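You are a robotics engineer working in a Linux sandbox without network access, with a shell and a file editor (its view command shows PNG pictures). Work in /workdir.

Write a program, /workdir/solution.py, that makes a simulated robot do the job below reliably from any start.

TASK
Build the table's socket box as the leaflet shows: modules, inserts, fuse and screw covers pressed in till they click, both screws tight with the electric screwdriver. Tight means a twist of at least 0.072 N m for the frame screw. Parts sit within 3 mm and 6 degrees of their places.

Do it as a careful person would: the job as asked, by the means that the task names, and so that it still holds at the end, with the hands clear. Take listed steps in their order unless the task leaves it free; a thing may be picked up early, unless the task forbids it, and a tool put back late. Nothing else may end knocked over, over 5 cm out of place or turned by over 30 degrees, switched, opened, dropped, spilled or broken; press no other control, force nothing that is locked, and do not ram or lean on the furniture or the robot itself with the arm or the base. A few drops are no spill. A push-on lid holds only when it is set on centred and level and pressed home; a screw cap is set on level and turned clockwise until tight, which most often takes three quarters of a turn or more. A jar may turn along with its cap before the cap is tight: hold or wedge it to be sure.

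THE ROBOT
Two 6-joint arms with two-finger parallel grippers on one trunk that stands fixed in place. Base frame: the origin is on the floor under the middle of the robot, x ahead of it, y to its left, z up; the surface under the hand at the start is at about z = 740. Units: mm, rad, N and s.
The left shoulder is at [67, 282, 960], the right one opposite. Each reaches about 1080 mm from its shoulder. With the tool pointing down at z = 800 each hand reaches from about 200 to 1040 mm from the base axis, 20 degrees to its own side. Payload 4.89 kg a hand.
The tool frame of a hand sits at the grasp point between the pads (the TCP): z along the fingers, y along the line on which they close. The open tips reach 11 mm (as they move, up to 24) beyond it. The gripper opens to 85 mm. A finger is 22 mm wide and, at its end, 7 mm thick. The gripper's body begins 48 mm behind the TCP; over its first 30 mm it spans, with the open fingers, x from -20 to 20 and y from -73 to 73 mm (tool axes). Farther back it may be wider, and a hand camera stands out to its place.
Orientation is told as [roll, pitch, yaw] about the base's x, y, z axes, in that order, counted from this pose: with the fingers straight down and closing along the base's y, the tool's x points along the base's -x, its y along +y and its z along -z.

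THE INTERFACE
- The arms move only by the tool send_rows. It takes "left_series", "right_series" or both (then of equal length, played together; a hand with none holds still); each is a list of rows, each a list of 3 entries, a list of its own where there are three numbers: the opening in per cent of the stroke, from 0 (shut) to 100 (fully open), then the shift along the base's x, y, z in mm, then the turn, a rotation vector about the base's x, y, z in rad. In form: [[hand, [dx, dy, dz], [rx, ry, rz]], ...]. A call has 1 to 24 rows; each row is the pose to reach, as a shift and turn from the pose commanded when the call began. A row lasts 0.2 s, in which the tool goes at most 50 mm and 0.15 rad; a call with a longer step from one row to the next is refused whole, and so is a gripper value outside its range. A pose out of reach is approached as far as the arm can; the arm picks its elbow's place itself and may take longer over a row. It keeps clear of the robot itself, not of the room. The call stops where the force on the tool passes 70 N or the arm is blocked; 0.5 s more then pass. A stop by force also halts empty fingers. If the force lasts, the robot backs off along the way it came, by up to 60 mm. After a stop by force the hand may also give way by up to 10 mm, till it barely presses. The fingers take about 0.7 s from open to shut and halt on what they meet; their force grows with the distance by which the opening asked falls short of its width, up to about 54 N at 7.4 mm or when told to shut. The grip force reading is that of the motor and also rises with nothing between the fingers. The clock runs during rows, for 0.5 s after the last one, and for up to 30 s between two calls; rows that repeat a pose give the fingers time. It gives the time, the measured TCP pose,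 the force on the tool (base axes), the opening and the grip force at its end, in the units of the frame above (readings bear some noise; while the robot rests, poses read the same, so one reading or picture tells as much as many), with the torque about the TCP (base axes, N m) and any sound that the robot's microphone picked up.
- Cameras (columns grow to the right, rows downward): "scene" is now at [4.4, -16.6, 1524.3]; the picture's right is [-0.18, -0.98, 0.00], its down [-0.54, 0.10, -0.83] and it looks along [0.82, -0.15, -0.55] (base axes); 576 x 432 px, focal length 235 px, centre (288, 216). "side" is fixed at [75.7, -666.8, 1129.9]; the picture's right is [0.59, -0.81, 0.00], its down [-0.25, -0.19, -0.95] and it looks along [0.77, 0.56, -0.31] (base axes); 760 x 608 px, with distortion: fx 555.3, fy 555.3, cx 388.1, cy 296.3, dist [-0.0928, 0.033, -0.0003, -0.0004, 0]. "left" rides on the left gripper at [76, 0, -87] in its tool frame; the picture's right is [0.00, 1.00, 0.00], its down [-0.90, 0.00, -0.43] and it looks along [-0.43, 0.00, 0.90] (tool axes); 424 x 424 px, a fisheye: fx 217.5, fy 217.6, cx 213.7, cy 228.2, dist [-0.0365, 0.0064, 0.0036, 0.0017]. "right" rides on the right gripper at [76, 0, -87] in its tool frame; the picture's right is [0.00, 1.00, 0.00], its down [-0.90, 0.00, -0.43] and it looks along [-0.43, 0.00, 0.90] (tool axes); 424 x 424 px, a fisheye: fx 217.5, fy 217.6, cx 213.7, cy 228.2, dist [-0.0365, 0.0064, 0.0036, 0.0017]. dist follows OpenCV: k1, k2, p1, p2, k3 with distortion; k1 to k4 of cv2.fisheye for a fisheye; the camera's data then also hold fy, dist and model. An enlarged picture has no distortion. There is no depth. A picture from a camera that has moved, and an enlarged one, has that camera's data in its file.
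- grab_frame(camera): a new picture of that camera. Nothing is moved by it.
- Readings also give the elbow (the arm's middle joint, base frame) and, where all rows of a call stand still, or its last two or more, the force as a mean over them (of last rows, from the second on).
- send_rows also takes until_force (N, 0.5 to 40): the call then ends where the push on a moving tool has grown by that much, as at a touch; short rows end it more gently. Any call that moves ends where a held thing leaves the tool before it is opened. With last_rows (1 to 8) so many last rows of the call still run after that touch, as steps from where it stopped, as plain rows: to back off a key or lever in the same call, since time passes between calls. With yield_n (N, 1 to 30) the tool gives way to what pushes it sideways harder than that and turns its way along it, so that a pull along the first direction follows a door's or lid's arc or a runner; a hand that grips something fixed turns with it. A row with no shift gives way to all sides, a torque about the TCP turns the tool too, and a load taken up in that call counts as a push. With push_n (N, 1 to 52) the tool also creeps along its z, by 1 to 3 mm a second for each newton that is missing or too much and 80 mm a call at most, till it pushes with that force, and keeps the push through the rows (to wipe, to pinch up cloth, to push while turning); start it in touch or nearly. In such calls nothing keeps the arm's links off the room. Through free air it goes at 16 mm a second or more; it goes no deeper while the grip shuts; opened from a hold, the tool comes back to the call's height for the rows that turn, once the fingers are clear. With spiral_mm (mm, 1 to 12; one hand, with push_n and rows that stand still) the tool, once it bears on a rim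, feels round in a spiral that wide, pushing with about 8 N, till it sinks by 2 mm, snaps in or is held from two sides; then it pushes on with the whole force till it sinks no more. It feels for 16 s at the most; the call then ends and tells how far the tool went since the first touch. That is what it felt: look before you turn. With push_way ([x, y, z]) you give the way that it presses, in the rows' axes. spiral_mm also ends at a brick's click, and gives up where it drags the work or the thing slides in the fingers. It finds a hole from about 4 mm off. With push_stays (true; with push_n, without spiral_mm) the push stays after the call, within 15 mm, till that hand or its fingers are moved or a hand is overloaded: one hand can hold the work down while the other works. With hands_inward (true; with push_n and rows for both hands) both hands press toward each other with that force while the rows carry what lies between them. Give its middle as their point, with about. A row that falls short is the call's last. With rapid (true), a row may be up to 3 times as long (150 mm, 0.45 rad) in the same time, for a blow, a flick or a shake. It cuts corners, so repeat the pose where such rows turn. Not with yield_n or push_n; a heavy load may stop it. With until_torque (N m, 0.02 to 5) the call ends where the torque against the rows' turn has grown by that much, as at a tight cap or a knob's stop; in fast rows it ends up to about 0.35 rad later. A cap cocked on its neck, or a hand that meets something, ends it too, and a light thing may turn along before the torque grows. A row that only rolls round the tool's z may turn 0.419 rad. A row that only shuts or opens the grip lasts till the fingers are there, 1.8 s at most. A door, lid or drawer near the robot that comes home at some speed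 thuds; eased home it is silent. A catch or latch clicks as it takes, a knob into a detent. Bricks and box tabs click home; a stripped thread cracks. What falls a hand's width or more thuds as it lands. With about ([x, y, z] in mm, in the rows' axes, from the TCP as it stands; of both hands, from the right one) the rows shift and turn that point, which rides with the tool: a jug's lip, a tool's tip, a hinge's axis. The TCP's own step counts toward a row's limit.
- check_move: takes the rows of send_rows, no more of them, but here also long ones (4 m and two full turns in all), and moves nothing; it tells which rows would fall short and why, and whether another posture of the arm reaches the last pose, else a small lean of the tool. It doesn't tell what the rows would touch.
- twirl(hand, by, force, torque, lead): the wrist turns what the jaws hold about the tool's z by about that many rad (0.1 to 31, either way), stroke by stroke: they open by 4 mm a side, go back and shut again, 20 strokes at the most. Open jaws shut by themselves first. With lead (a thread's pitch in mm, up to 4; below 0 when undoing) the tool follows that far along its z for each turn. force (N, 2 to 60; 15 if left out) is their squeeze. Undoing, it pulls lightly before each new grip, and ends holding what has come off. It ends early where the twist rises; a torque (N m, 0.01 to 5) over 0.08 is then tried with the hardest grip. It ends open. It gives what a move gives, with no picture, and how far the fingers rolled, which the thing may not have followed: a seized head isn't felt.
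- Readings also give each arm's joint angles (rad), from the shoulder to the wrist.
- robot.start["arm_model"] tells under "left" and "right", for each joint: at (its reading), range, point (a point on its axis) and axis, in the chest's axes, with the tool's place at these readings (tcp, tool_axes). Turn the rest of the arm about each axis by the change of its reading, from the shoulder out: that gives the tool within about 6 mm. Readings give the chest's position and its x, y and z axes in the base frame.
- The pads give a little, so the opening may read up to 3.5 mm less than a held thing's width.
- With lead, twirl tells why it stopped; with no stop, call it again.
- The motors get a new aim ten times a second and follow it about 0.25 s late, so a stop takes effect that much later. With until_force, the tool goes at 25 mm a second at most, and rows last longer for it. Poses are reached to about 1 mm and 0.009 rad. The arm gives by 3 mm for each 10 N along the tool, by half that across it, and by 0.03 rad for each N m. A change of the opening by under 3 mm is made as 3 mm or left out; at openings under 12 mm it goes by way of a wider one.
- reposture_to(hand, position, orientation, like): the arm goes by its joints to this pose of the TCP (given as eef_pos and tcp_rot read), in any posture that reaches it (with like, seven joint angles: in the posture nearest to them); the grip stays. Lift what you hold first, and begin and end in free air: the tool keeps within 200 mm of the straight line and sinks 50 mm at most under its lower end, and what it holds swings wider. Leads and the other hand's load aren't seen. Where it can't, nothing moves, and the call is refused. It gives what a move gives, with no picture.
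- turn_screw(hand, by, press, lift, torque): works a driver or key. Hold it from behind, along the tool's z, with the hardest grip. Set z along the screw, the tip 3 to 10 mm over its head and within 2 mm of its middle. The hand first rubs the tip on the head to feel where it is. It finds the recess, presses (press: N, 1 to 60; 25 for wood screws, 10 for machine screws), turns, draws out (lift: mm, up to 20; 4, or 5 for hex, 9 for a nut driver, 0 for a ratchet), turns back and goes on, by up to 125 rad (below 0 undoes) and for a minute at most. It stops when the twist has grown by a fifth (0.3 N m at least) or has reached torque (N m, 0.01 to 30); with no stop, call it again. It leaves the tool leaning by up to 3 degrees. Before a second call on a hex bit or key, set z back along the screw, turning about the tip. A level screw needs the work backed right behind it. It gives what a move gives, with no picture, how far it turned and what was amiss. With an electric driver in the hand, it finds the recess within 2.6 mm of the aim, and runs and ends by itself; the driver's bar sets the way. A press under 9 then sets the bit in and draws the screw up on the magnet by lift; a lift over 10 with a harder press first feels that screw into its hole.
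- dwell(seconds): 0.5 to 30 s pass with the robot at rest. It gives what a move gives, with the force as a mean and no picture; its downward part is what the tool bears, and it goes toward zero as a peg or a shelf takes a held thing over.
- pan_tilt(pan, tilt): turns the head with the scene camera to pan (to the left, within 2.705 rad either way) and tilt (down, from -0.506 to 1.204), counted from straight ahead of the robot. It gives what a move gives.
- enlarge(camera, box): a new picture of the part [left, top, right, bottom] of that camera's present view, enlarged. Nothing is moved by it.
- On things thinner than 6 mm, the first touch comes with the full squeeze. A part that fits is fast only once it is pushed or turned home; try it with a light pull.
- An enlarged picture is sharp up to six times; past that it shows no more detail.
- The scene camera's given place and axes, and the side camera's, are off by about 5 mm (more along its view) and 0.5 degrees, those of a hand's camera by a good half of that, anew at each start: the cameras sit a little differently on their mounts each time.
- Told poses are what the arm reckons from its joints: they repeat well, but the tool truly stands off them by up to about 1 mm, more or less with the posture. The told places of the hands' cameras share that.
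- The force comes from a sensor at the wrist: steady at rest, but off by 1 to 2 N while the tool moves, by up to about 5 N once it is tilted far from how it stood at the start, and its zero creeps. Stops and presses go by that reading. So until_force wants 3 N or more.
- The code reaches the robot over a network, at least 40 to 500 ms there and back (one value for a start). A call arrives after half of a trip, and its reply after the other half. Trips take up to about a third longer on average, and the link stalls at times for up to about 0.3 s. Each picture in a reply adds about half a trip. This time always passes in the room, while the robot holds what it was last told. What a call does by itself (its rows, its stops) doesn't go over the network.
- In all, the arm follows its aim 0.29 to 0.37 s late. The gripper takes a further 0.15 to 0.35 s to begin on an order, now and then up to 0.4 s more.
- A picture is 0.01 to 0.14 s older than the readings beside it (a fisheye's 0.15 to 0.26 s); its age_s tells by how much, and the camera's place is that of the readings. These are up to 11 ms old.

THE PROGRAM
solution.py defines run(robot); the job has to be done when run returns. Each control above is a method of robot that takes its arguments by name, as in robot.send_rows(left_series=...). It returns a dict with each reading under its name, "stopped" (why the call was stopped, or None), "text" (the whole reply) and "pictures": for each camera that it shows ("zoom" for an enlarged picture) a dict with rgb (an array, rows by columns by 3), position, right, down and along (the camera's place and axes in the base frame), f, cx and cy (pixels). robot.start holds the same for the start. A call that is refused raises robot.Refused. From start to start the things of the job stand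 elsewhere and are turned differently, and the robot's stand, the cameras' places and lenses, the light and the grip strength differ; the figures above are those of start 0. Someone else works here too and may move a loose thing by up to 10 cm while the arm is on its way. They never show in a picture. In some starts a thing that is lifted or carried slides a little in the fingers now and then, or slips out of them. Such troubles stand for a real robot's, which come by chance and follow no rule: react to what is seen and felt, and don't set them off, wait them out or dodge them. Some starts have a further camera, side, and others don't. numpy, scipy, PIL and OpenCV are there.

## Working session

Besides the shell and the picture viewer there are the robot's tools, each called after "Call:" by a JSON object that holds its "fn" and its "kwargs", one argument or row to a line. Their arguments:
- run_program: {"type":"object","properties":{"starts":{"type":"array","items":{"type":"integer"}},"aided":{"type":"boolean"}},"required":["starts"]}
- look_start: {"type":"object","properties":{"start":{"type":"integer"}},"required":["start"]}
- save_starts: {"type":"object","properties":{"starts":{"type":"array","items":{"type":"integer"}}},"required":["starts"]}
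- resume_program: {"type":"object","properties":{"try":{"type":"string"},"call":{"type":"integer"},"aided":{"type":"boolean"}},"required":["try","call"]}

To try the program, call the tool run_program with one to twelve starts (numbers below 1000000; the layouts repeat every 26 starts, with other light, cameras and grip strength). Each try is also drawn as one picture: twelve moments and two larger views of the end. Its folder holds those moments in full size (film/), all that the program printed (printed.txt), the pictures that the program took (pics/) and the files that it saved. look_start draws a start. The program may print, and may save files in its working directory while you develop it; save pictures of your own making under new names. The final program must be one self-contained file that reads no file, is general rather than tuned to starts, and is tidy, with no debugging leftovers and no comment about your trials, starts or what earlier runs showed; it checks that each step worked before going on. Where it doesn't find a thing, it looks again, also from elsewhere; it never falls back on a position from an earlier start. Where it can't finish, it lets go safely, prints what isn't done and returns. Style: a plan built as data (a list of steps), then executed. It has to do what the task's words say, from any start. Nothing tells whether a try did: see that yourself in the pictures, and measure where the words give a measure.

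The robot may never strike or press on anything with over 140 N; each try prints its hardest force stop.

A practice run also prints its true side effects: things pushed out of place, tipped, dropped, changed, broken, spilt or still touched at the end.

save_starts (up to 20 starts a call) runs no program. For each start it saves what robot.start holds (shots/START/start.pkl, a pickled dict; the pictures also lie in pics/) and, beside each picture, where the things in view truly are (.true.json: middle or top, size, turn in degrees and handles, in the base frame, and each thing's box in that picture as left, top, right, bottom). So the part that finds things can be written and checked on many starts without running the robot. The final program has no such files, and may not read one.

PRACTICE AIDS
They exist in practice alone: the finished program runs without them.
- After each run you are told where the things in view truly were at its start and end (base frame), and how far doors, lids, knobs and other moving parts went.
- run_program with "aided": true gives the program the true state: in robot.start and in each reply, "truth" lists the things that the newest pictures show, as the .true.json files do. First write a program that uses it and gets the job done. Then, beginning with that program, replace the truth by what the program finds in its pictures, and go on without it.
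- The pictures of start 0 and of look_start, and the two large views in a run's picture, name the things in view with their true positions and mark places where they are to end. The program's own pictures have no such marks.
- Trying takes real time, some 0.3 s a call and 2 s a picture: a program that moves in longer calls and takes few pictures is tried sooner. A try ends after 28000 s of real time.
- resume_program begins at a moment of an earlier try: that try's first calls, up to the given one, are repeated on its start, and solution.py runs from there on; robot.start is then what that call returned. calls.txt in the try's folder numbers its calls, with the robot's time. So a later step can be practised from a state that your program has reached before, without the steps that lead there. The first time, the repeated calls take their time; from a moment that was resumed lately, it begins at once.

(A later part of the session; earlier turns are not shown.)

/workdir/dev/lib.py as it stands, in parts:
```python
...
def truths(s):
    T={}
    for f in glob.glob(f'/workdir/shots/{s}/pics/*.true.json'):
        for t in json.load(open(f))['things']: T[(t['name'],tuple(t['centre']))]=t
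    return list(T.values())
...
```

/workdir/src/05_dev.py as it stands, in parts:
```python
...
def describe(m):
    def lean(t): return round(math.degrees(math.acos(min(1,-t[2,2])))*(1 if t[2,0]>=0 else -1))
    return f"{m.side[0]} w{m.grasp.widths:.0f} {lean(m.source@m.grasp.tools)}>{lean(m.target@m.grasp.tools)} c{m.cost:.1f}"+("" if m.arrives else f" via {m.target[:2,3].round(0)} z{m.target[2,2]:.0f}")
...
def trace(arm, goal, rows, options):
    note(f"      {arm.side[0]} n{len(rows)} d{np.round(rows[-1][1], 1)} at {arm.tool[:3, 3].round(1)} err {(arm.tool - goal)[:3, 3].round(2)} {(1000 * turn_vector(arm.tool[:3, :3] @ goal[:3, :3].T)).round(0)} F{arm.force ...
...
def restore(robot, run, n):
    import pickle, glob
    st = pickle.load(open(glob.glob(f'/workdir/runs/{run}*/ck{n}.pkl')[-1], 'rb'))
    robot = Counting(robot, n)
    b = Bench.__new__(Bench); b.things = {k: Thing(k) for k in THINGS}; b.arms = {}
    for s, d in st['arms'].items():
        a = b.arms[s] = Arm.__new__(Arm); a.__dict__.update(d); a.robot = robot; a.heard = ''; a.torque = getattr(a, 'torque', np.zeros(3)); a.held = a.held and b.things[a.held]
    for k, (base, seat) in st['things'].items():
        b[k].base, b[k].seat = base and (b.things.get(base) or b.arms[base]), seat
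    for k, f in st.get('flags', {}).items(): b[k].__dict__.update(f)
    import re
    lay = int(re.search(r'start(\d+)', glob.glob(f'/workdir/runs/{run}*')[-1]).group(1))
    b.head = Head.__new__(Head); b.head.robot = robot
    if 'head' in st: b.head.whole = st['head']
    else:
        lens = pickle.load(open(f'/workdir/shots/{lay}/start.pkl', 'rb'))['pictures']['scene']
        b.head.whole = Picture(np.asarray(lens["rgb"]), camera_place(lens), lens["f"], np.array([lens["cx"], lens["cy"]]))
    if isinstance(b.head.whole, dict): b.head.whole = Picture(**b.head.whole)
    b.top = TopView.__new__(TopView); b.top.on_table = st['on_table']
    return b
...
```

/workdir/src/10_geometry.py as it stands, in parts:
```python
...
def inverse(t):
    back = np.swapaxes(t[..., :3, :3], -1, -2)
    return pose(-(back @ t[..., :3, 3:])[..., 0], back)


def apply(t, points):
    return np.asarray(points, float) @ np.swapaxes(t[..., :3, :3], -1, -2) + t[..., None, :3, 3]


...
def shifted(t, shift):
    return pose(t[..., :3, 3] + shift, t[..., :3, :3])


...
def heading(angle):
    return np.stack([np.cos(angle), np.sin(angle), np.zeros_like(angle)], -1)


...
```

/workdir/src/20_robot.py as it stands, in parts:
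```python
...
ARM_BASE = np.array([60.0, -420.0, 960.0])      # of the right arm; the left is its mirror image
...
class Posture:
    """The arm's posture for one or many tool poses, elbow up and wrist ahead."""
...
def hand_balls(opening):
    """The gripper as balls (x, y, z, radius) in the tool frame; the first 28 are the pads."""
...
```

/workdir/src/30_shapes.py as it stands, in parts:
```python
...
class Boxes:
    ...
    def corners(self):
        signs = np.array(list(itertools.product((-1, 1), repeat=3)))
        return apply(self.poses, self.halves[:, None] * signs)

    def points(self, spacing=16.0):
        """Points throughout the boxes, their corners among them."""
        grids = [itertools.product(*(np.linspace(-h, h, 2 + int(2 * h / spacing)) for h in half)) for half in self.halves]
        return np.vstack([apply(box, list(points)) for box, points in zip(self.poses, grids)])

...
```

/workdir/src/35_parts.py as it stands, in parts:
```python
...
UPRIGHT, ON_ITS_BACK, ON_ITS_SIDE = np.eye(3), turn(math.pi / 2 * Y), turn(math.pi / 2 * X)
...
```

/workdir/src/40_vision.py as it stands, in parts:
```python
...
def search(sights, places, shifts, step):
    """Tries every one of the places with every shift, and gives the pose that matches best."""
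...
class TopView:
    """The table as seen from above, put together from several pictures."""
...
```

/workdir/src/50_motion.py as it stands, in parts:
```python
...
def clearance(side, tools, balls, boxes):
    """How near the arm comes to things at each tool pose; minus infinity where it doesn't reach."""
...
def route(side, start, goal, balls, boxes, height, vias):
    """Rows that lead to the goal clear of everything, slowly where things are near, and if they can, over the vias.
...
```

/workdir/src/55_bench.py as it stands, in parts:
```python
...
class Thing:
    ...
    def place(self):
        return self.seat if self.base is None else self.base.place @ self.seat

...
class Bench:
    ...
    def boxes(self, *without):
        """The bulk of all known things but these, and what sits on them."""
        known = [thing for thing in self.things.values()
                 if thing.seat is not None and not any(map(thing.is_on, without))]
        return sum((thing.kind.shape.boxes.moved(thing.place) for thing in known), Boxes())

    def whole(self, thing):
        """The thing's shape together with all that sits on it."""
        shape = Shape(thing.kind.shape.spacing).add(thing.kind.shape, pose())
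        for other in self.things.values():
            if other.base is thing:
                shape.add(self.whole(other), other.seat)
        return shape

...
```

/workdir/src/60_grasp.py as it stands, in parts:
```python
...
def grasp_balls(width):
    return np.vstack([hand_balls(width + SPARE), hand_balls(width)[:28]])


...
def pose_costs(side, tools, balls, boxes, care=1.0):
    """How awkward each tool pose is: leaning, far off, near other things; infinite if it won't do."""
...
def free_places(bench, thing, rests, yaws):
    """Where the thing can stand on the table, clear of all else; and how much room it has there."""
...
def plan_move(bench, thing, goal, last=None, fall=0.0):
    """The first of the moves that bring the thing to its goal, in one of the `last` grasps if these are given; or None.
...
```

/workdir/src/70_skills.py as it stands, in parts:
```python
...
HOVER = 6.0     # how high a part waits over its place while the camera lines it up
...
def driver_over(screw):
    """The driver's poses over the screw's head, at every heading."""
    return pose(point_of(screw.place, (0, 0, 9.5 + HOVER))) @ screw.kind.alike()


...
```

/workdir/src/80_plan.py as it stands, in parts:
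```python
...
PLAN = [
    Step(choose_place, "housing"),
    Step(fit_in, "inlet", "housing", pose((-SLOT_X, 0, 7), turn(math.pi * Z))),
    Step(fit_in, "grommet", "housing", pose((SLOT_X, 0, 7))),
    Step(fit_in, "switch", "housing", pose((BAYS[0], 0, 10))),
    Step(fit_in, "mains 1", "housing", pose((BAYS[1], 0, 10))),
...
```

Call:
{"fn": "resume_program", "kwargs": {
  "try": "runs/047_start11",
  "call": 593,
  "aided": true
}}

```text
start 11: the program ran to its end; ended at 1728 s after 325 calls; force stops 0; side effects: none; picture: runs/049_start11/film.png
truly, at the start (base frame, mm): socket box housing middle [831.0, 51.0, 760.0], turned -92.0 degrees; power inlet middle [995.0, -2.0, 753.0], turned -53.0 degrees; cable grommet middle [662.0, -221.0, 753.0], turned 67.0 degrees; trim frame middle [675.0, 171.0, 745.0], turned 89.0 degrees; switch module middle [965.0, 292.0, 763.0], turned 137.0 degrees; mains module middle [834.0, 276.0, 762.0], turned 95.0 degrees; mains module middle [998.0, 188.0, 762.0], turned 70.0 degrees; charger module middle [927.0, 488.0, 762.0], turned -50.0 degrees; grey jack carrier middle [739.0, 447.0, 762.0], turned -51.0 degrees; beige jack carrier middle [851.0, 367.0, 762.0], turned -85.0 degrees; blue network insert middle [822.0, -369.0, 747.0], turned 34.0 degrees; yellow network insert middle [922.0, -121.0, 747.0], turned -80.0 degrees; purple video insert middle [772.0, -269.0, 747.0], turned 21.0 degrees; green audio insert middle [722.0, -71.0, 747.0], turned -39.0 degrees; fuse carrier middle [744.0, -329.0, 746.0], turned -92.0 degrees; frame screw middle [627.0, -117.0, 744.0], turned -164.0 degrees
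truly, at the end (base frame, mm): socket box housing middle [831.0, 51.0, 760.0], turned -92.0 degrees; power inlet middle [838.0, 224.0, 767.0], turned 88.0 degrees; cable grommet middle [825.0, -122.0, 767.0], turned -92.0 degrees; trim frame middle [675.0, 171.0, 745.0], turned 89.0 degrees; switch module middle [836.0, 173.0, 772.0], turned -92.0 degrees; mains module middle [832.0, 76.0, 770.0], turned 88.0 degrees; mains module middle [834.0, 125.0, 770.0], turned 88.0 degrees; charger module middle [830.0, 27.0, 770.0], turned -92.0 degrees; grey jack carrier middle [829.0, -22.0, 770.0], turned -92.0 degrees; beige jack carrier middle [846.0, 370.0, 762.0], turned -84.0 degrees; blue network insert middle [670.0, 408.0, 753.0], turned 99.0 degrees; yellow network insert middle [922.0, -121.0, 747.0], turned -80.0 degrees; purple video insert middle [847.0, 360.0, 774.0], turned 96.0 degrees; green audio insert middle [722.0, -71.0, 747.0], turned -39.0 degrees; fuse carrier middle [744.0, -329.0, 746.0], turned -92.0 degrees; frame screw middle [627.0, -117.0, 744.0], turned -164.0 degrees
0 pocket 0 (17, 0, 0.2) protrudes 2.90 over -0.10 w 16.8 ff 49.8 dz 0.3 F [-0.  1.  1.] lifted True w 16.8 ff 49.6 down None
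1 pocket 1 (17, 0, 0.2) protrudes 4.00 over -0.20 w 16.8 ff 50.0 dz 0.3 F [0. 1. 1.] lifted True w 16.8 ff 49.5 down None
2 pocket 0 (15, 0, 0.2) protrudes 2.99 over 0.00 w 14.4 ff 50.4 dz 0.2 F [0. 1. 1.] lifted True w 14.4 ff 49.9 down None
3 pocket 1 (15, 0, 0.2) protrudes 4.19 over 0.10 w 14.4 ff 50.1 dz 0.2 F [ 0.  1. -0.] lifted True w 14.4 ff 49.9 down None
4 pocket 0 (17, 1, 0.2) protrudes 3.20 over 0.10 w 17.2 ff 18.4 dz 0.2 F [0. 1. 0.] lifted True w 17.2 ff 18.6 down None
5 pocket 1 (17, 1, 0.2) protrudes 4.10 over 0.10 w 16.8 ff 19.0 dz 0.1 F [ 1.  1. -0.] lifted True w 16.8 ff 18.8 down None
6 pocket 0 (15, 1, 0.2) protrudes 2.79 over 0.00 w 14.4 ff 18.2 dz 0.3 F [ 0.  1. -0.] lifted True w 14.4 ff 18.2 down None
7 pocket 1 (15, 1, 0.2) protrudes 4.49 over 0.20 w 14.8 ff 17.5 dz 0.3 F [1. 1. 0.] lifted True w 14.8 ff 18.3 down None
8 pocket 0 (17, 0, 0.7) protrudes 3.10 over 0.10 w 16.8 ff 49.5 dz 0.3 F [1. 1. 0.] lifted True w 16.8 ff 49.6 down None
9 pocket 1 (17, 0, 0.7) protrudes 4.00 over 0.20 w 16.8 ff 49.8 dz 0.1 F [-0.  0.  2.] lifted True w 16.8 ff 49.6 down None
10 pocket 0 (15, 0, 0.7) protrudes 3.09 over 0.30 w 14.4 ff 49.7 dz 0.1 F [1. 1. 0.] lifted True w 14.4 ff 49.8 down None
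11 pocket 1 (15, 0, 0.7) protrudes 3.99 over 0.10 w 14.8 ff 49.6 dz 0.0 F [ 1.  1. -0.] lifted True w 14.8 ff 49.9 down None
12 pocket 0 (17, 1, 0.7) protrudes 2.80 over 0.90 w 14.4 ff 1.0 dz 2.0 F [0. 1. 4.] lifted True w 14.4 ff 0.1 
13 pocket 0 (17, 1, 0.7) protrudes 2.90 over 0.80 w 14.0 ff 0.1 dz 2.0 F [1. 2. 3.] lifted True w 14.0 ff 0.2 
14 pocket 0 (17, 0, 1.2) protrudes 2.90 over 1.00 w 0.0 ff 40.0 dz 2.0 F [1. 1. 0.] lifted False w 0.0 ff 40.3 
15 pocket 0 (17, 0, 1.2) protrudes 2.80 over 1.00 w 0.0 ff 40.0 dz 1.7 F [-0.  1.  4.] lifted False w 0.0 ff 40.2
```

```bash
cd /workdir; g(){ grep -v '^      ' runs/047_start$1/trace.txt | cut -c1-150; }; echo == 0; g 0 | head -8; echo == 8; g 8 | grep -A24 'ck .* 7 fit' | grep -E 'insert|shove'; echo == 9; g 9 | tail -9; echo == 12; g 12 | grep -A8 'ck .* 6 fit'; echo == 2; g 2 | grep -A22 'ck .* 14 fit'; echo == 10; g 10 | grep -A75 'ck .* 14 fit' | grep -v -E 'line up|take:|base |draw' | head -34
```

```text
== 0
  #0 inspect housing 0.84 lead 5.4 [ 0.7  0.3 -0.5] true-est [-0.4 -0.9  0.5] tilt 0/0
bring near housing 1045 > 711 at [ 590. -440.] cost inf
ck 34 1 fit in the inlet
  #1 inspect inlet 0.87 lead 9.1 [ 0.7  0.1 -0.6] true-est [ 0.2 -0.4  0.6] tilt 0/1
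inlet: r w17 -1>0 c3.1 via [846. -40.] z1
  #2 confirm inlet 0.90 [-0.3  0.4 -1.4]
  take: touched None floor 14.3 force [ 1. -1.  1.]
  take: width 16.8 force [ 1. -0.  0.] seat [-0.3 -0.3 -0.1]
== 8
  #33 inspect blue insert 0.90 lead 5.1 [-0.7 -0.5 -0.5] true-est [0.3 0.3 0. ] tilt 90/90
blue insert: r w17 0>0 c4.3 via [ 878. -104.] z0
  #34 confirm blue insert 0.85 [-0.9 -0.8 -0.4]
  #36 inspect blue insert 0.72 lead 0.5 [-0.7  2.9 -0.5] true-est [ 0.5 -2.4  0. ] tilt 90/90
  #37 round blue insert 0.79 lead 0.7 [ 0.   0.4 -1.2] true-est [-0.2  0.   0.7] tilt 90/90
blue insert: r w17 0>0 c4.3 via [ 878. -104.] z0
  #41 confirm blue insert 0.83 [ 0.2 -0.5 -0.6]
  #43 inspect blue insert 0.86 lead 2.2 [ 0.1  0.1 -0.7] true-est [ 0.6 -0.1  0.2] tilt 90/90
  #44 round blue insert 0.79 lead 2.0 [ 0.5  0.2 -1.3] true-est [ 0.2 -0.2  0.8] tilt 90/90
blue insert: r w17 0>0 c4.3 via [ 878. -104.] z0
  #48 confirm blue insert 0.86 [-0.7 -0.1 -0.6]
== 9
  take: touched None floor 31.1 force [ 0. -0.  1.]
  take: width 44.9 force [ 0. -0.  1.] seat [-0.4  0.3 -0.3]
found grey carrier 0.73 [709. 441. 762.]
  #63 inspect grey carrier 0.73 lead 0.0 [-0.7  0.6  2.5] true-est [ 0.4 -0.2 -2.5] tilt 90/180
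  #64 round grey carrier 0.71 lead 1.0 [ 0.5  0.1 -0.3] true-est [-0.7  0.3  0.3] tilt 90/90
  #68 inspect blue insert 0.75 lead 2.9 [-0.1  0.4 -0.2] true-est [0.7 0.  0.2] tilt 0/1
shove blue insert left [ 52. -30.   0.] cost -2.79
  #69 inspect blue insert 0.87 lead 3.7 [-3.9 -2.2  0.2] true-est [ 0.4  0.4 -0.2] tilt 0/1
ck 500 end
== 12
ck 188 6 fit in the charger
  #24 inspect charger 0.91 lead 9.7 [ 0.1  0.3 -1.4] true-est [-1.4 -2.5  1.4] tilt 0/0
charger: l w45 15>15 c0.5
  #25 confirm charger 0.90 [-0.3 -0.7 -0.5]
  take: touched None floor 28.7 force [ 1. -0. -0.]
  take: width 44.6 force [ 0. -0. -1.] seat [-0.2 -0.1  0.2]
  #26 held 0.81 [-0.5 -0.1 -0.4] 0.0 true-est [-0.2 -0.8  0.8] tilt 1/0
  set down True -0.0
  #27 inspect charger 0.95 lead 10.3 [ 1.   0.4 -1.5] true-est [-1.4 -1.6  1.5] tilt 0/1
== 2
ck 771 14 fit in the frame
  #124 inspect frame 0.88 lead 16.9 [ 0.7 -1.4  0. ] true-est [ 0.2 -0.2 -0.5] tilt 0/0
frame: r w56 0>0 c0.7
  #125 confirm frame 0.83 [-0.2 -4.4 -0.7]
  take: touched -1.0 floor 3.2 force [-0.  1.  3.]
  take: width 56.0 force [-1.  1.  2.] seat [ 0.2  0.1 -0.3]
  #126 held 0.78 [ 0.  -0.1 -0.1] 0.0 true-est [-0.3  4.2  1.7] tilt 0/0
  #127 confirm housing 0.81 [ 0.  -0.5 -0.4]
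  line up [-0.4  -0.24 -0.23] 0.004
  in: touched True sunk 6.2 of 12.8 force [0. 2. 1.] 
  press left lean 0: first 0.5, at 20 N 0.4 [-6.  2. 22.] 
  press right lean 0: first 12.4, at 52 N 1.9 [-15.  -9.  52.] 
  press left lean 0: first 0.4, at 20 N 0.2 [-5.  2. 20.] 
  press right lean 0: first -1.2, at 20 N -1.2 [-6.  0. 19.] 
ck 861 15 put in the screw 1
  #128 inspect screw 1 0.55 lead 2.4 [ 0.7 -1.  -0.2] 
  #129 round screw 1 0.56 lead 3.1 [ 1.7 -1.8 -0.6] 
screw 1: r w9 -6>-6 c4.0 via [734.   8.] z0
  #133 confirm screw 1 0.60 [-1.7  0.2 -0.1]
  take: touched -0.5 floor 1.9 force [-0.  1.  4.]
  take: width 8.7 force [-1.  1.  2.] seat [ 0.2  0.3 -0.6]
  #134 held 0.65 [-0.4  0.1 -0.3] -0.0 
  set down True -0.6
== 10
ck 753 14 fit in the frame
  #120 inspect frame 0.84 lead 16.3 [ 0.6 -2.5 -0.2] true-est [ 0.   2.4 -0.3] tilt 0/0
frame: r w56 0>0 c0.7
  #121 confirm frame 0.84 [ 0.  -1.3 -0.5]
  #122 held 0.75 [ 0.  -0.  -0.1] 0.0 true-est [0.9 4.  1.9] tilt 0/0
  #123 confirm housing 0.86 [-0.1  0.6 -1.1]
  in: touched True sunk 3.5 of 12.9 force [-1.  0. -1.] 
  push 0: sunk 5.8 moved [-0.4  0.6 -2.3]  
  press right lean 0: first 12.9, at 52 N 5.3 [-17. -14.  52.] 
  press right lean 0: first -0.6, at 20 N -0.7 [-6. -1. 20.] 
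  press left lean 15: first 0.6, at 20 N 0.5 [-3.  3. 21.] 
ck 837 15 put in the screw 1
  #124 inspect screw 1 0.48 lead 1.2 [ 1.3  1.3 -0. ] true-est [-0.9  1.   0.3] tilt 80/81
  #125 round screw 1 0.55 lead 2.3 [ 0.7  1.5 -0.2] true-est [-0.3  0.8  0.4] tilt 80/81
screw 1: r w9 51>-30 c2.1
  #129 confirm screw 1 0.66 [-0.4  0.5  0.4]
  #130 held 0.76 [0.3 0.2 1.1] -1.6 true-est [0.3 0.3 0.7] tilt 1/2
  #131 confirm housing 0.79 [ 0.3 -0.6 -0.9]
  #132 held 0.76 [-0.  0.  0.] -0.0 true-est [-0.6  0.2  0.7] tilt 1/0
  #133 confirm housing 0.82 [-0.8  0.2 -0.3]
  in: touched False sunk 7.5 of 7.0 force [ 1. -1.  1.] 
ck 875 16 put in the screw 2
  #134 inspect screw 2 0.49 lead 1.0 [ 1.5  0.5 -0.2] 
  #135 round screw 2 0.58 lead 2.3 [ 2.3  1.5 -1.7] 
screw 2: r w9 6>6 c4.3 via [ 734. -104.] z0
  #139 confirm screw 2 0.60 [-0.3  1.   0.1]
  #140 held 0.45 [-0.2 -0.1 -0.2] -0.0 
  set down True -0.8
  #141 inspect screw 2 0.52 lead 1.5 [-0.5  0.4  0.1] 
  #142 round screw 2 0.60 lead 3.2 [-0.3  1.4 -0.4] 
screw 2: l w9 51>-30 c2.1
  #146 confirm screw 2 0.62 [-0.2 -0.5  0.1]
  #147 held 0.72 [-0.1  0.1 -0.1] 0.0 
  #148 confirm housing 0.69 [ 2.4  1.2 -0.2]
```

```bash
cd /workdir && grep -A9 'press right lean 0: first 12.4' runs/047_start2/trace.txt | cut -c1-150; cat > dev/off.py <<'EOF'
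exec(open('/workdir/dev/lib.py').read())
class R0:
    start={}; Refused=RuntimeError
def bench_at(run,n):
    return restore(R0(),run,n)
def top_plot(b,extra=(),out='/workdir/pics/m.png',k=0.8):
    im=np.dstack([b.top.on_table*90+40]*3).astype('u1'); im=cv2.resize(im,None,fx=2*k,fy=2*k)
    def px(p): return np.int32((p[...,:2]-TopView.ORIGIN)[...,::-1]*k)
    for c in b.boxes().corners(): cv2.polylines(im,[cv2.convexHull(px(c))],True,(255,255,255),1)
    for bx in extra:
        for c in bx.corners(): cv2.polylines(im,[cv2.convexHull(px(c))],True,(0,0,255),1)
    cv2.imwrite(out,im[::-1,::-1])
EOF
sed -i 's#glob.glob(f./workdir/runs/{run}\*/ck{n}.pkl.)\[-1\]#glob.glob(f"/workdir/runs/{run}/ck{n}.pkl")[-1]#; s#glob.glob(f./workdir/runs/{run}\*.)\[-1\]#run#' src/05_dev.py; sed -i "s#glob.glob(f'/workdir/runs/{run}\*')\[-1\]#(glob.glob(f'/workdir/runs/{run}') or glob.glob(f'/workdir/runs/{run}*'))[-1]#" dev/lib.py; grep -n "glob" src/05_dev.py
cat > /tmp/a.py <<'EOF'
exec(open('/workdir/dev/off.py').read())
b=bench_at('047_start0',34); h=b['housing']
places,room=free_places(b,h,[UPRIGHT],np.arange(-2,3)*0.1)
print(room.max(),places.reshape(-1,4,4)[room.argmax()])
top_plot(b)
EOF
python3 /tmp/a.py
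```

```text
  press right lean 0: first 12.4, at 52 N 1.9 [-15.  -9.  52.] 
      r n3 d[-0.7  3.   9.9] at [ 820.  -229.6  817.2] err [ 0.82 -2.66 -9.81] [-12.  -5.   1.] F[ -7. -14.  33.] w0.0   
      r n3 d[-0.8  2.7  9.8] at [ 819.8 -228.9  817.5] err [ 0.62 -1.96 -9.51] [-11.   1.  -6.] F[ -2. -17.  15.] w0.0   
      r n2 d[-0.6  2.   9.5] at [ 818.4 -221.7  826.3] err [-0.78  5.24 -0.71] [10.  4.  3.] F[-2. -5. 13.] w0.0   
      r n2 d[ 0.8 -5.2  0.7] at [ 818.7 -222.8  826. ] err [-0.48  4.14 -1.01] [14.  1.  5.] F[-1.  5. 11.] w0.0   
      r n2 d[ 0.5 -4.1  1. ] at [ 818.5 -228.1  824. ] err [-0.68 -1.16 -3.01] [-2.  2. -4.] F[-0.  3.  6.] w0.0   
      r n2 d[0.7 1.2 3. ] at [ 819.2 -227.2  824.4] err [ 0.02 -0.26 -2.61] [-3.  2. -4.] F[-1.  1.  2.] w0.0   
      r n4 d[ 0.  0. 30.] at [ 819.1 -227.5  854.4] err [-0.1 -0.3  0. ] [-1. -1. -2.] F[-0.  1.  2.] w0.0   
      l n2 d[0. 0. 0.] at [ 460.1  449.6 1049.8] err [-0.03 -0.3  -0.2 ] [-0. -1. -1.] F[-1. -0.  0.] w0.0   
      r n1 d[0. 0. 0.] at [ 819.1 -227.5  854.4] err [-0.05 -0.15  0.  ] [-0. -1. -1.] F[0. 2. 1.] w85.1   
46:    import pickle, glob
47:    st = pickle.load(open(glob.glob(f"/workdir/runs/{run}/ck{n}.pkl")[-1], 'rb'))
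7.2097626 [[  1.    -0.01   0.   878.  ]
 [  0.01   1.     0.    -8.  ]
 [  0.     0.     1.   760.  ]
 [  0.     0.     0.     1.  ]]
```

View /workdir/pics/m.png

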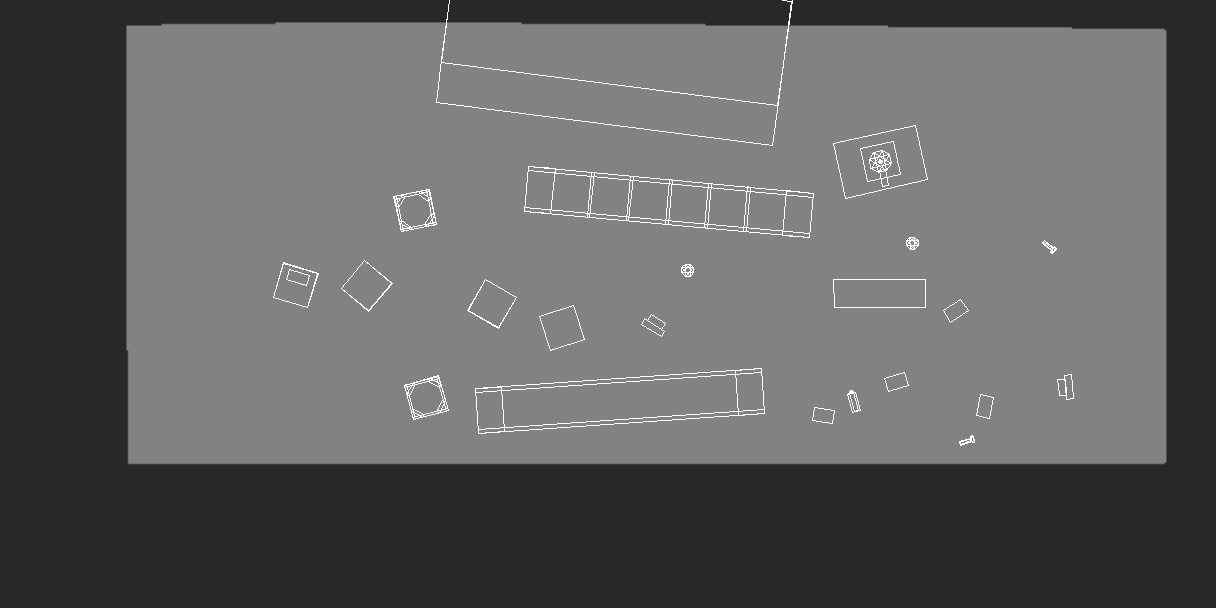

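```bash
cd /workdir && grep -A3 "take: width 44.6" runs/047_start12/trace.txt | tail -3 | cut -c1-140; grep -E '^ck' runs/047_start10/trace.txt | tail -6; cat > /tmp/a.py <<'EOF'
exec(open('/workdir/dev/off.py').read())
def try_go(b,arm,goal):
    balls, boxes = hand_balls(round(arm.opening)), b.boxes(arm.held)
    load = apply(arm.held.seat, b.whole(arm.held).boxes.points())
    balls = np.vstack([balls, np.pad(load, ((0, 0), (0, 1)))])
    ends=np.stack([arm.aim,goal]); P=Posture(arm.side,ends)
    print('room',clearance(arm.side,ends,balls,boxes),'roll',P.roll,'stretch',P.stretch, 'route', route(arm.side,arm.aim,goal,balls,boxes,0,()) is not None)
    for e in ends: print([ (round(float(clearance(arm.side,shifted(e,h*Z)[None],balls,boxes)[0]),1)) for h in range(0,100,8)])
b=bench_at('047_start12',188); t=b['charger']; st=PLAN[6]; k=t.kind
goal=shifted(b['housing'].place@st.seat,(k.sink-k.guided)*Z); m=plan_move(b,t,goal); print(describe(m))
arm=b.arms[m.side]; arm.tool=arm.aim=shifted(m.source@m.grasp.tools,10*Z); arm.opening=45; t.base,t.seat,arm.held=arm,inverse(m.grasp.tools),t
try_go(b,arm,shifted(m.target,(k.guided+HOVER)*Z)@m.grasp.tools)
n=[int(l.split()[1]) for l in open('runs/047_start10/trace.txt') if l.startswith('ck') and ' 18 ' in l][0]
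b=bench_at('047_start10',n); driver=b['driver']; arm=driver.base; screw=b['screw 2']
places=driver_over(screw); tools = places @ inverse(driver.seat)
costs = (pose_costs(arm.side, tools, grasp_balls(round(arm.opening)), b.boxes(driver))+ 0.1 * np.abs(Posture(arm.side, tools).roll - Posture(arm.side, arm.aim).roll))
print(costs.round(1)); target=places[costs.argmin()]; ground=b['frame']
aside = math.copysign(13, (inverse(ground.place) @ target)[0, 3]) * ground.place[:3, 0]
try_go(b,arm,shifted(target, aside + HOVER * Z) @ inverse(driver.seat))
EOF
python3 /tmp/a.py
```

```text
      l n3 d[ 0.  0. 10.] at [924.5 109.4 801.4] err [ 0.47 -0.3  -0.33] [ 1.  2. -1.] F[ 0. -0. -2.] w44.6   
      l n5 d[-74.2 -45.5  70. ] at [849.4  64.  871.5] err [-0.48 -0.16 -0.18] [-2.  1.  1.] F[ 0. -0. -1.] w44.6   
      l n4 d[-11.2  -1.4 -32.9] at [838.4  63.  838.4] err [-0.25  0.25 -0.32] [-2.  1. -1.] F[-0. -0. -1.] w44.6 {'until_force': 9}  
ck 946 17 tighten the screw 1
ck 980 18 tighten the screw 2
ck 1116 19 put in the driver
ck 1130 20 fit in the cover 1
ck 1161 21 fit in the cover 2
ck 1201 end
l w45 15>15 c0.5
room [9.46 4.31] roll [-2.05  1.82] stretch [805.46 728.24] route False
[9.5, 17.5, 25.4, 26.6, -inf, -inf, -inf, -inf, -inf, -inf, -inf, -inf, -inf]
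[4.3, 4.8, 10.9, 18.5, 26.4, 34.3, 36.0, 36.0, 36.0, 36.0, 36.0, 36.0, 36.0]
[inf inf inf inf inf inf inf inf inf inf inf inf inf inf inf inf inf inf inf inf inf inf inf inf]
room [11.13  -inf] roll [2.7 1.9] stretch [603.01 871.35] route False
[11.1, 19.1, 27.1, 35.1, 36.0, 36.0, 36.0, 36.0, 36.0, 36.0, 36.0, 36.0, 36.0]
[-inf, -inf, -inf, -inf, -inf, -inf, -inf, -inf, -inf, -inf, -inf, -inf, -inf]
```

```bash
cd /workdir && cat >> /tmp/a.py <<'EOF'
print(screw.place, driver.seat, arm.side, b['screw 1'].place[:3,3])
P=Posture(arm.side,tools); print(P.stretch.round(0),P.roll.round(1),P.ok*1,tools[0])
EOF
python3 /tmp/a.py | tail -17; grep -v '^      ' runs/047_start10/trace.txt | grep -A22 'ck 946' | grep -v draw | cut -c1-150
```

```text
[9.5, 17.5, 25.4, 26.6, -inf, -inf, -inf, -inf, -inf, -inf, -inf, -inf, -inf]
[4.3, 4.8, 10.9, 18.5, 26.4, 34.3, 36.0, 36.0, 36.0, 36.0, 36.0, 36.0, 36.0]
[inf inf inf inf inf inf inf inf inf inf inf inf inf inf inf inf inf inf inf inf inf inf inf inf]
room [11.13  -inf] roll [2.7 1.9] stretch [603.01 871.35] route False
[11.1, 19.1, 27.1, 35.1, 36.0, 36.0, 36.0, 36.0, 36.0, 36.0, 36.0, 36.0, 36.0]
[-inf, -inf, -inf, -inf, -inf, -inf, -inf, -inf, -inf, -inf, -inf, -inf, -inf]
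[[ -0.69  -0.73  -0.   911.94]
 [  0.73  -0.69  -0.    90.34]
 [  0.    -0.     1.   789.77]
 [  0.     0.     0.     1.  ]] [[ -0.     0.87   0.5  -94.07]
 [  1.    -0.    -0.    -2.25]
 [ -0.     0.5   -0.87 179.55]
 [  0.     0.     0.     1.  ]] right [ 823.92 -206.89  784.86]
[ 861.  896.  934.  972. 1006. 1035. 1056. 1069. 1073. 1067. 1053. 1030. 1000.  966.  929.  893.  860.  833.  812.  799.  794.  798.  811.  833.] [ 1.9  1.6  1.3  1.   0.8  0.5  0.3  0.1 -0.1 -0.3 -0.5 -0.7 -1.  -1.3 -1.6 -1.9 -2.2 -2.5 -2.7 -3.   3.   2.8  2.5  2.2] [0 0 0 0 0 0 0 0 0 0 0 0 0 0 0 0 0 0 0 0 0 1 0 0] [[  -0.      1.     -0.    914.17]
 [   0.87   -0.      0.5    82.  ]
 [   0.5    -0.     -0.87 1007.8 ]
 [   0.      0.      0.      1.  ]]
ck 946 17 tighten the screw 1
driver: r w42 30>30 c1.2
  #151 confirm driver 0.79 [ 0.6 -0.8 -0.4]
  take: touched None floor 184.4 force [ 1. -2.  1.]
  take: width 42.0 force [ 0. -2.  1.] seat [-1.3 -1.1  0.1]
  bit height 1.1
  #152 head housing 0.85 [ 1.6 -2.5  0. ]
  #153 head driver 0.85 [-2.   1.4  0. ] [  6.  -1. -26.]
  tighten nudge (0, 0, 0) at [-0.3  0.9] depth 0.7 height 6.3  [ 1.5 -2.6 -1.8]
  tighten nudge (-2, 0, 0) at [-1.6 -1.1] depth 1.3 height 0.7 heard: click [ 0.9 -2.2  8.2]
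ck 980 18 tighten the screw 2
  bit height -0.2
  #154 head stand 0.91 [-1.1 -2.3  0. ]
  #155 head driver 0.66 [-0.9 -1.3  0. ] [  3.  -1. -10.]
  in: touched True sunk 64.1 of 67.0 force [ 1. -2. -1.] 
driver: r w42 30>30 c1.2
```

```bash
cd /workdir && cat > /tmp/a.py <<'EOF'
exec(open('/workdir/dev/off.py').read())
print(sorted({t['name'] for s in range(26) for t in truths(s)}))
for s in range(26):
    T={t['name']:t for t in truths(s)}
    h=[t for n,t in T.items() if 'housing' in n][0]; c=np.array(h['centre'][:2]); w=heading(np.radians(h['yaw']))[:2]
    d=[round(np.linalg.norm(c+k*155*w-ARM_BASE[:2])) for k in (1,-1)]
    dr=[(n,np.round(t['centre'][:2])) for n,t in T.items() if 'driver' in n or 'stand' in n]
    print(s,c.round(),max(d),dr)
for s in (0,1,2,3,4,5,7,8,9,10,11,12):
    n=[int(l.split()[1]) for l in open(f'runs/047_start{s}/trace.txt') if l.startswith('ck')][0]
    b=bench_at(f'047_start{s}',n); print(s,b['stand'].place[:2,3].round(),end='; ')
EOF
python3 /tmp/a.py
```

```text
['beige jack carrier', 'blue network insert', 'cable grommet', 'charger module', 'frame screw', 'fuse carrier', 'green audio insert', 'grey jack carrier', 'mains module', 'power inlet', 'purple video insert', 'screw cover', 'socket box housing', 'switch module', 'trim frame', 'yellow network insert']
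0 [987. -77.] 1064 []
1 [838. 114.] 1001 []
2 [809. -59.] 903 []
3 [865.  67.] 1038 []
4 [831. -35.] 939 []
5 [811. -48.] 930 []
6 [796.  59.] 979 []
7 [797. -79.] 884 []
8 [782.  17.] 957 []
9 [830. 100.] 1024 []
10 [868. -61.] 993 []
11 [831.  51.] 997 []
12 [838.  79.] 1012 []
13 [836.   3.] 972 []
14 [815. -22.] 934 []
15 [812.  65.] 985 []
16 [ 843. -102.] 905 []
17 [830. 100.] 1024 []
18 [831.  27.] 976 []
19 [796.  80.] 985 []
20 [791.  -4.] 925 []
21 [830. 100.] 1024 []
22 [880.  50.] 1031 []
23 [805. 134.] 1012 []
24 [826.  80.] 1004 []
25 [884. -76.] 970 []
0 [1038. -340.]; 1 [ 936. -194.]; 2 [ 923. -399.]; 3 [ 942. -186.]; 4 [1039. -265.]; 5 [ 926. -334.]; 7 [1031. -326.]; 8 [ 904. -289.]; 9 [ 954. -217.]; 10 [ 978. -363.]; 11 [1010. -216.]; 12 [1000. -208.]; 
```

```bash
cd /workdir && sed -n 40,42p runs/047_start4/calls.txt | cut -c1-200; for f in $(grep -l 'left the tool' runs/04[5-7]*/trace.txt); do python3 - $f <<'EOF'
import sys,re
L=open(sys.argv[1]).read().split('\n')
for i,l in enumerate(L):
    if l.startswith('      ') and 'left the tool' in l:
        j=max(k for k in range(i) if 'take: width' in L[k]); m=[k for k in range(j) if re.match(r'\S.*: [lr] w',L[k])]
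        rows=[re.search(r' n(\d+)',x).group(1) for x in L[j:i+1] if x.startswith('      ')]
        print(sys.argv[1][5:-10],L[m[-1]][:34] if m else '',L[j][8:19],'calls',rows[:9],re.search(r'row \d+',l).group(0),re.search(r'at \[.*?\]',l).group(0))
EOF
done; echo; for f in runs/047*/trace.txt; do grep -E 'held [0-9.]+ \[' $f | awk -v f=${f:9:7} '{gsub(/[][]/," "); if ($4*$4+$6*$6>4) print f,$0}' | cut -c1-100; done
```

```text
40 94.9 s send_rows
41 96.9 s send_rows
42 99.5 s send_rows
045_start1 switch: l w45 15>15 c0.3 width 44.8  calls ['3', '14', '4', '2', '20', '3', '1', '5', '1'] row 3 at [874.5  -7.9 817.4]
045_start1 switch: l w45 15>15 c0.3 width 44.8  calls ['3', '14', '4', '2', '20', '3', '1', '5', '1'] row 3 at [872.   -6.5 817.6]
045_start1 switch: l w45 15>15 c0.3 width 44.8  calls ['3', '14', '4', '2', '20', '3', '1', '5', '1'] row 3 at [872.5  -6.7 817.4]
045_start3 inlet: r w17 0>0 c0.2 width 16.8  calls ['3', '20'] row 15 at [ 696.1 -237.6  834. ]
046_start4 inlet: r w26 45>-16 c1.1 width 25.7  calls ['3', '12', '3'] row 3 at [ 708.8 -202.   783.3]
046_start9 fuse: r w12 -30>60 c1.9 width 11.9  calls ['3', '20'] row 18 at [ 750.  -313.7  820.7]
047_start1 switch: l w45 1>0 c0.2 width 44.8  calls ['3', '20', '10', '3', '2', '20', '1', '4', '1'] row 4 at [803.1 231.9 826.4]
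047_start1 blue insert: l w15 1>0 c0.2 width 14.3  calls ['3', '17', '2', '2'] row 1 at [869.9 374.5 836.1]
047_start12 blue insert: l w17 1>-1 c0.2 width 16.9  calls ['3', '20'] row 6 at [744.1 -37.4 843.2]
047_start12 blue insert: l w15 -1>-1 c0.2 width 14.8  calls ['3', '12', '2', '2', '17', '15', '10', '4', '1'] row 9 at [711.9 378.6 844.5]
047_start12 blue insert: l w15 -30>60 c3.3 via width 14.4  calls ['3', '20', '16', '3', '2', '18', '1', '5', '8'] row 1 at [717.9 374.4 790.2]
047_start2 switch: l w45 0>0 c0.1 width 44.8  calls ['3', '8', '3', '2', '2', '20', '1', '4', '1'] row 4 at [799.7  62.6 828.7]
047_start3 blue insert: l w15 -30>60 c2.8 via width 14.5  calls ['3', '20', '3', '2', '18', '1', '5', '10', '2'] row 1 at [767.4 327.2 790.1]
047_start3 purple insert: l w15 0>0 c0.2 width 14.5  calls ['3', '7'] row 6 at [872.7 388.  842.2]
047_start4 inlet: r w17 15>15 c0.5 width 16.7  calls ['3', '20'] row 6 at [ 700.2 -377.9  833.5]
047_start4 switch: l w45 -15>-15 c0.3 width 45.0  calls ['3', '15', '2', '2', '2', '20', '5', '1', '4'] row 4 at [828.3  88.1 821.5]
047_start8 switch: l w45 1>0 c0.1 width 44.9  calls ['3', '20', '4', '2', '2', '2', '20', '1', '4'] row 4 at [ 757.  -102.8  821.4]
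047_start8 blue insert: l w17 1>0 c0.2 width 16.8  calls ['3', '20', '2', '2', '2', '17'] row 1 at [926.4 300.7 836.3]
047_start9 charger: l w45 -15>-15 c0.4 width 44.9  calls ['3', '14'] row 4 at [920.1  48.9 872.1]
047_start9 grey carrier: l w45 0>0 c0.1 width 44.9  calls ['3', '20'] row 5 at [686.  388.8 871.7]

start0/   #10 held 0.97   0.3 -0.   3.3  1.5 true-est   0.4 -0.8  1.3  tilt 1/2
start1/   #38 held 0.92  2.5 0.1 0.2  2.5 true-est  20.4 -2.4 -7.8  tilt 108/2
start10   #65 held 0.87  -0.9  0.1  1.9  4.0 true-est  -1.6 -0.6  1.8  tilt 0/4
start11   #28 held 0.75  -3.1 -0.3  2.7  -0.6 true-est  -0.3  2.4  3.1  tilt 1/0
start11   #39 held 0.86  -1.1  0.1  1.9  3.2 true-est  -1.4  0.3  2.2  tilt 0/3
start11   #52 held 0.89  -1.1  0.2  1.9  3.8 true-est  -1.   0.7  2.8  tilt 1/3
start11   #74 held 0.73  -0.6 -0.1  3.6  1.2 true-est  -1.9  0.6  4.7  tilt 1/2
start11   #86 held 0.86  -0.7 -0.1  1.9  3.9 true-est  -1.8  0.4  3.1  tilt 1/4
start12   #46 held 0.68   1.9 -0.1 -1.2  0.0 true-est   0.9 -0.6  2.2  tilt 0/0
start12   #51 held 0.89  -1.1 -0.   1.8  3.5 true-est  -1.1 -1.4  1.5  tilt 0/4
start2/   #45 held 0.73  -3.  -0.1  2.4  -0.7 true-est  -0.1  1.5  2.5  tilt 1/1
start3/   #36 held 0.85  -2.4  0.1  3.3  -0.9 true-est  -0.5 -1.9  2.6  tilt 1/1
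start3/   #63 held 0.91   2.6 -0.1 -2.   -2.6 true-est   0.4 -1.4  2.6  tilt 0/2
start3/   #89 held 0.82  -1.7  0.   2.1  4.0 true-est  -0.9 -0.6  2.8  tilt 0/4
start3/   #108 held 0.86  -2.1  0.2  2.   -0.6 true-est   0.2 -2.1  2.6  tilt 1/1
start3/   #111 held 0.84  -2.  -0.1  2.3  3.7 true-est  -0.6 -0.9  3.2  tilt 0/4
start4/   #21 held 0.88  -2.7  0.  -3.7  -0.4 true-est   0.5 -0.7  1.6  tilt 0/0
start4/   #33 held 0.83   0.6 -0.   2.6  1.6 true-est  -0.4 -0.5  2.6  tilt 1/2
start5/   #7 held 0.94  -0.6 -0.   2.2  2.2 true-est   0.9 -1.   1.6  tilt 0/2
start8/   #14 held 0.78  -0.5  0.   4.   -0.1 true-est  -0.1 -0.2  2.3  tilt 0/0
start8/   #24 held 0.79  -0.1 -0.1  2.5  -0.4 true-est  0.2 0.  0.2  tilt 0/0
start9/   #17 held 0.78   1.3 -0.1  4.8  1.6 true-est   0.3 -0.2  0.6  tilt 1/2
start9/   #60 held 0.89  -1.2 -0.   2.1  3.7 true-est  -1.9  0.1  2.2  tilt 0/4
```

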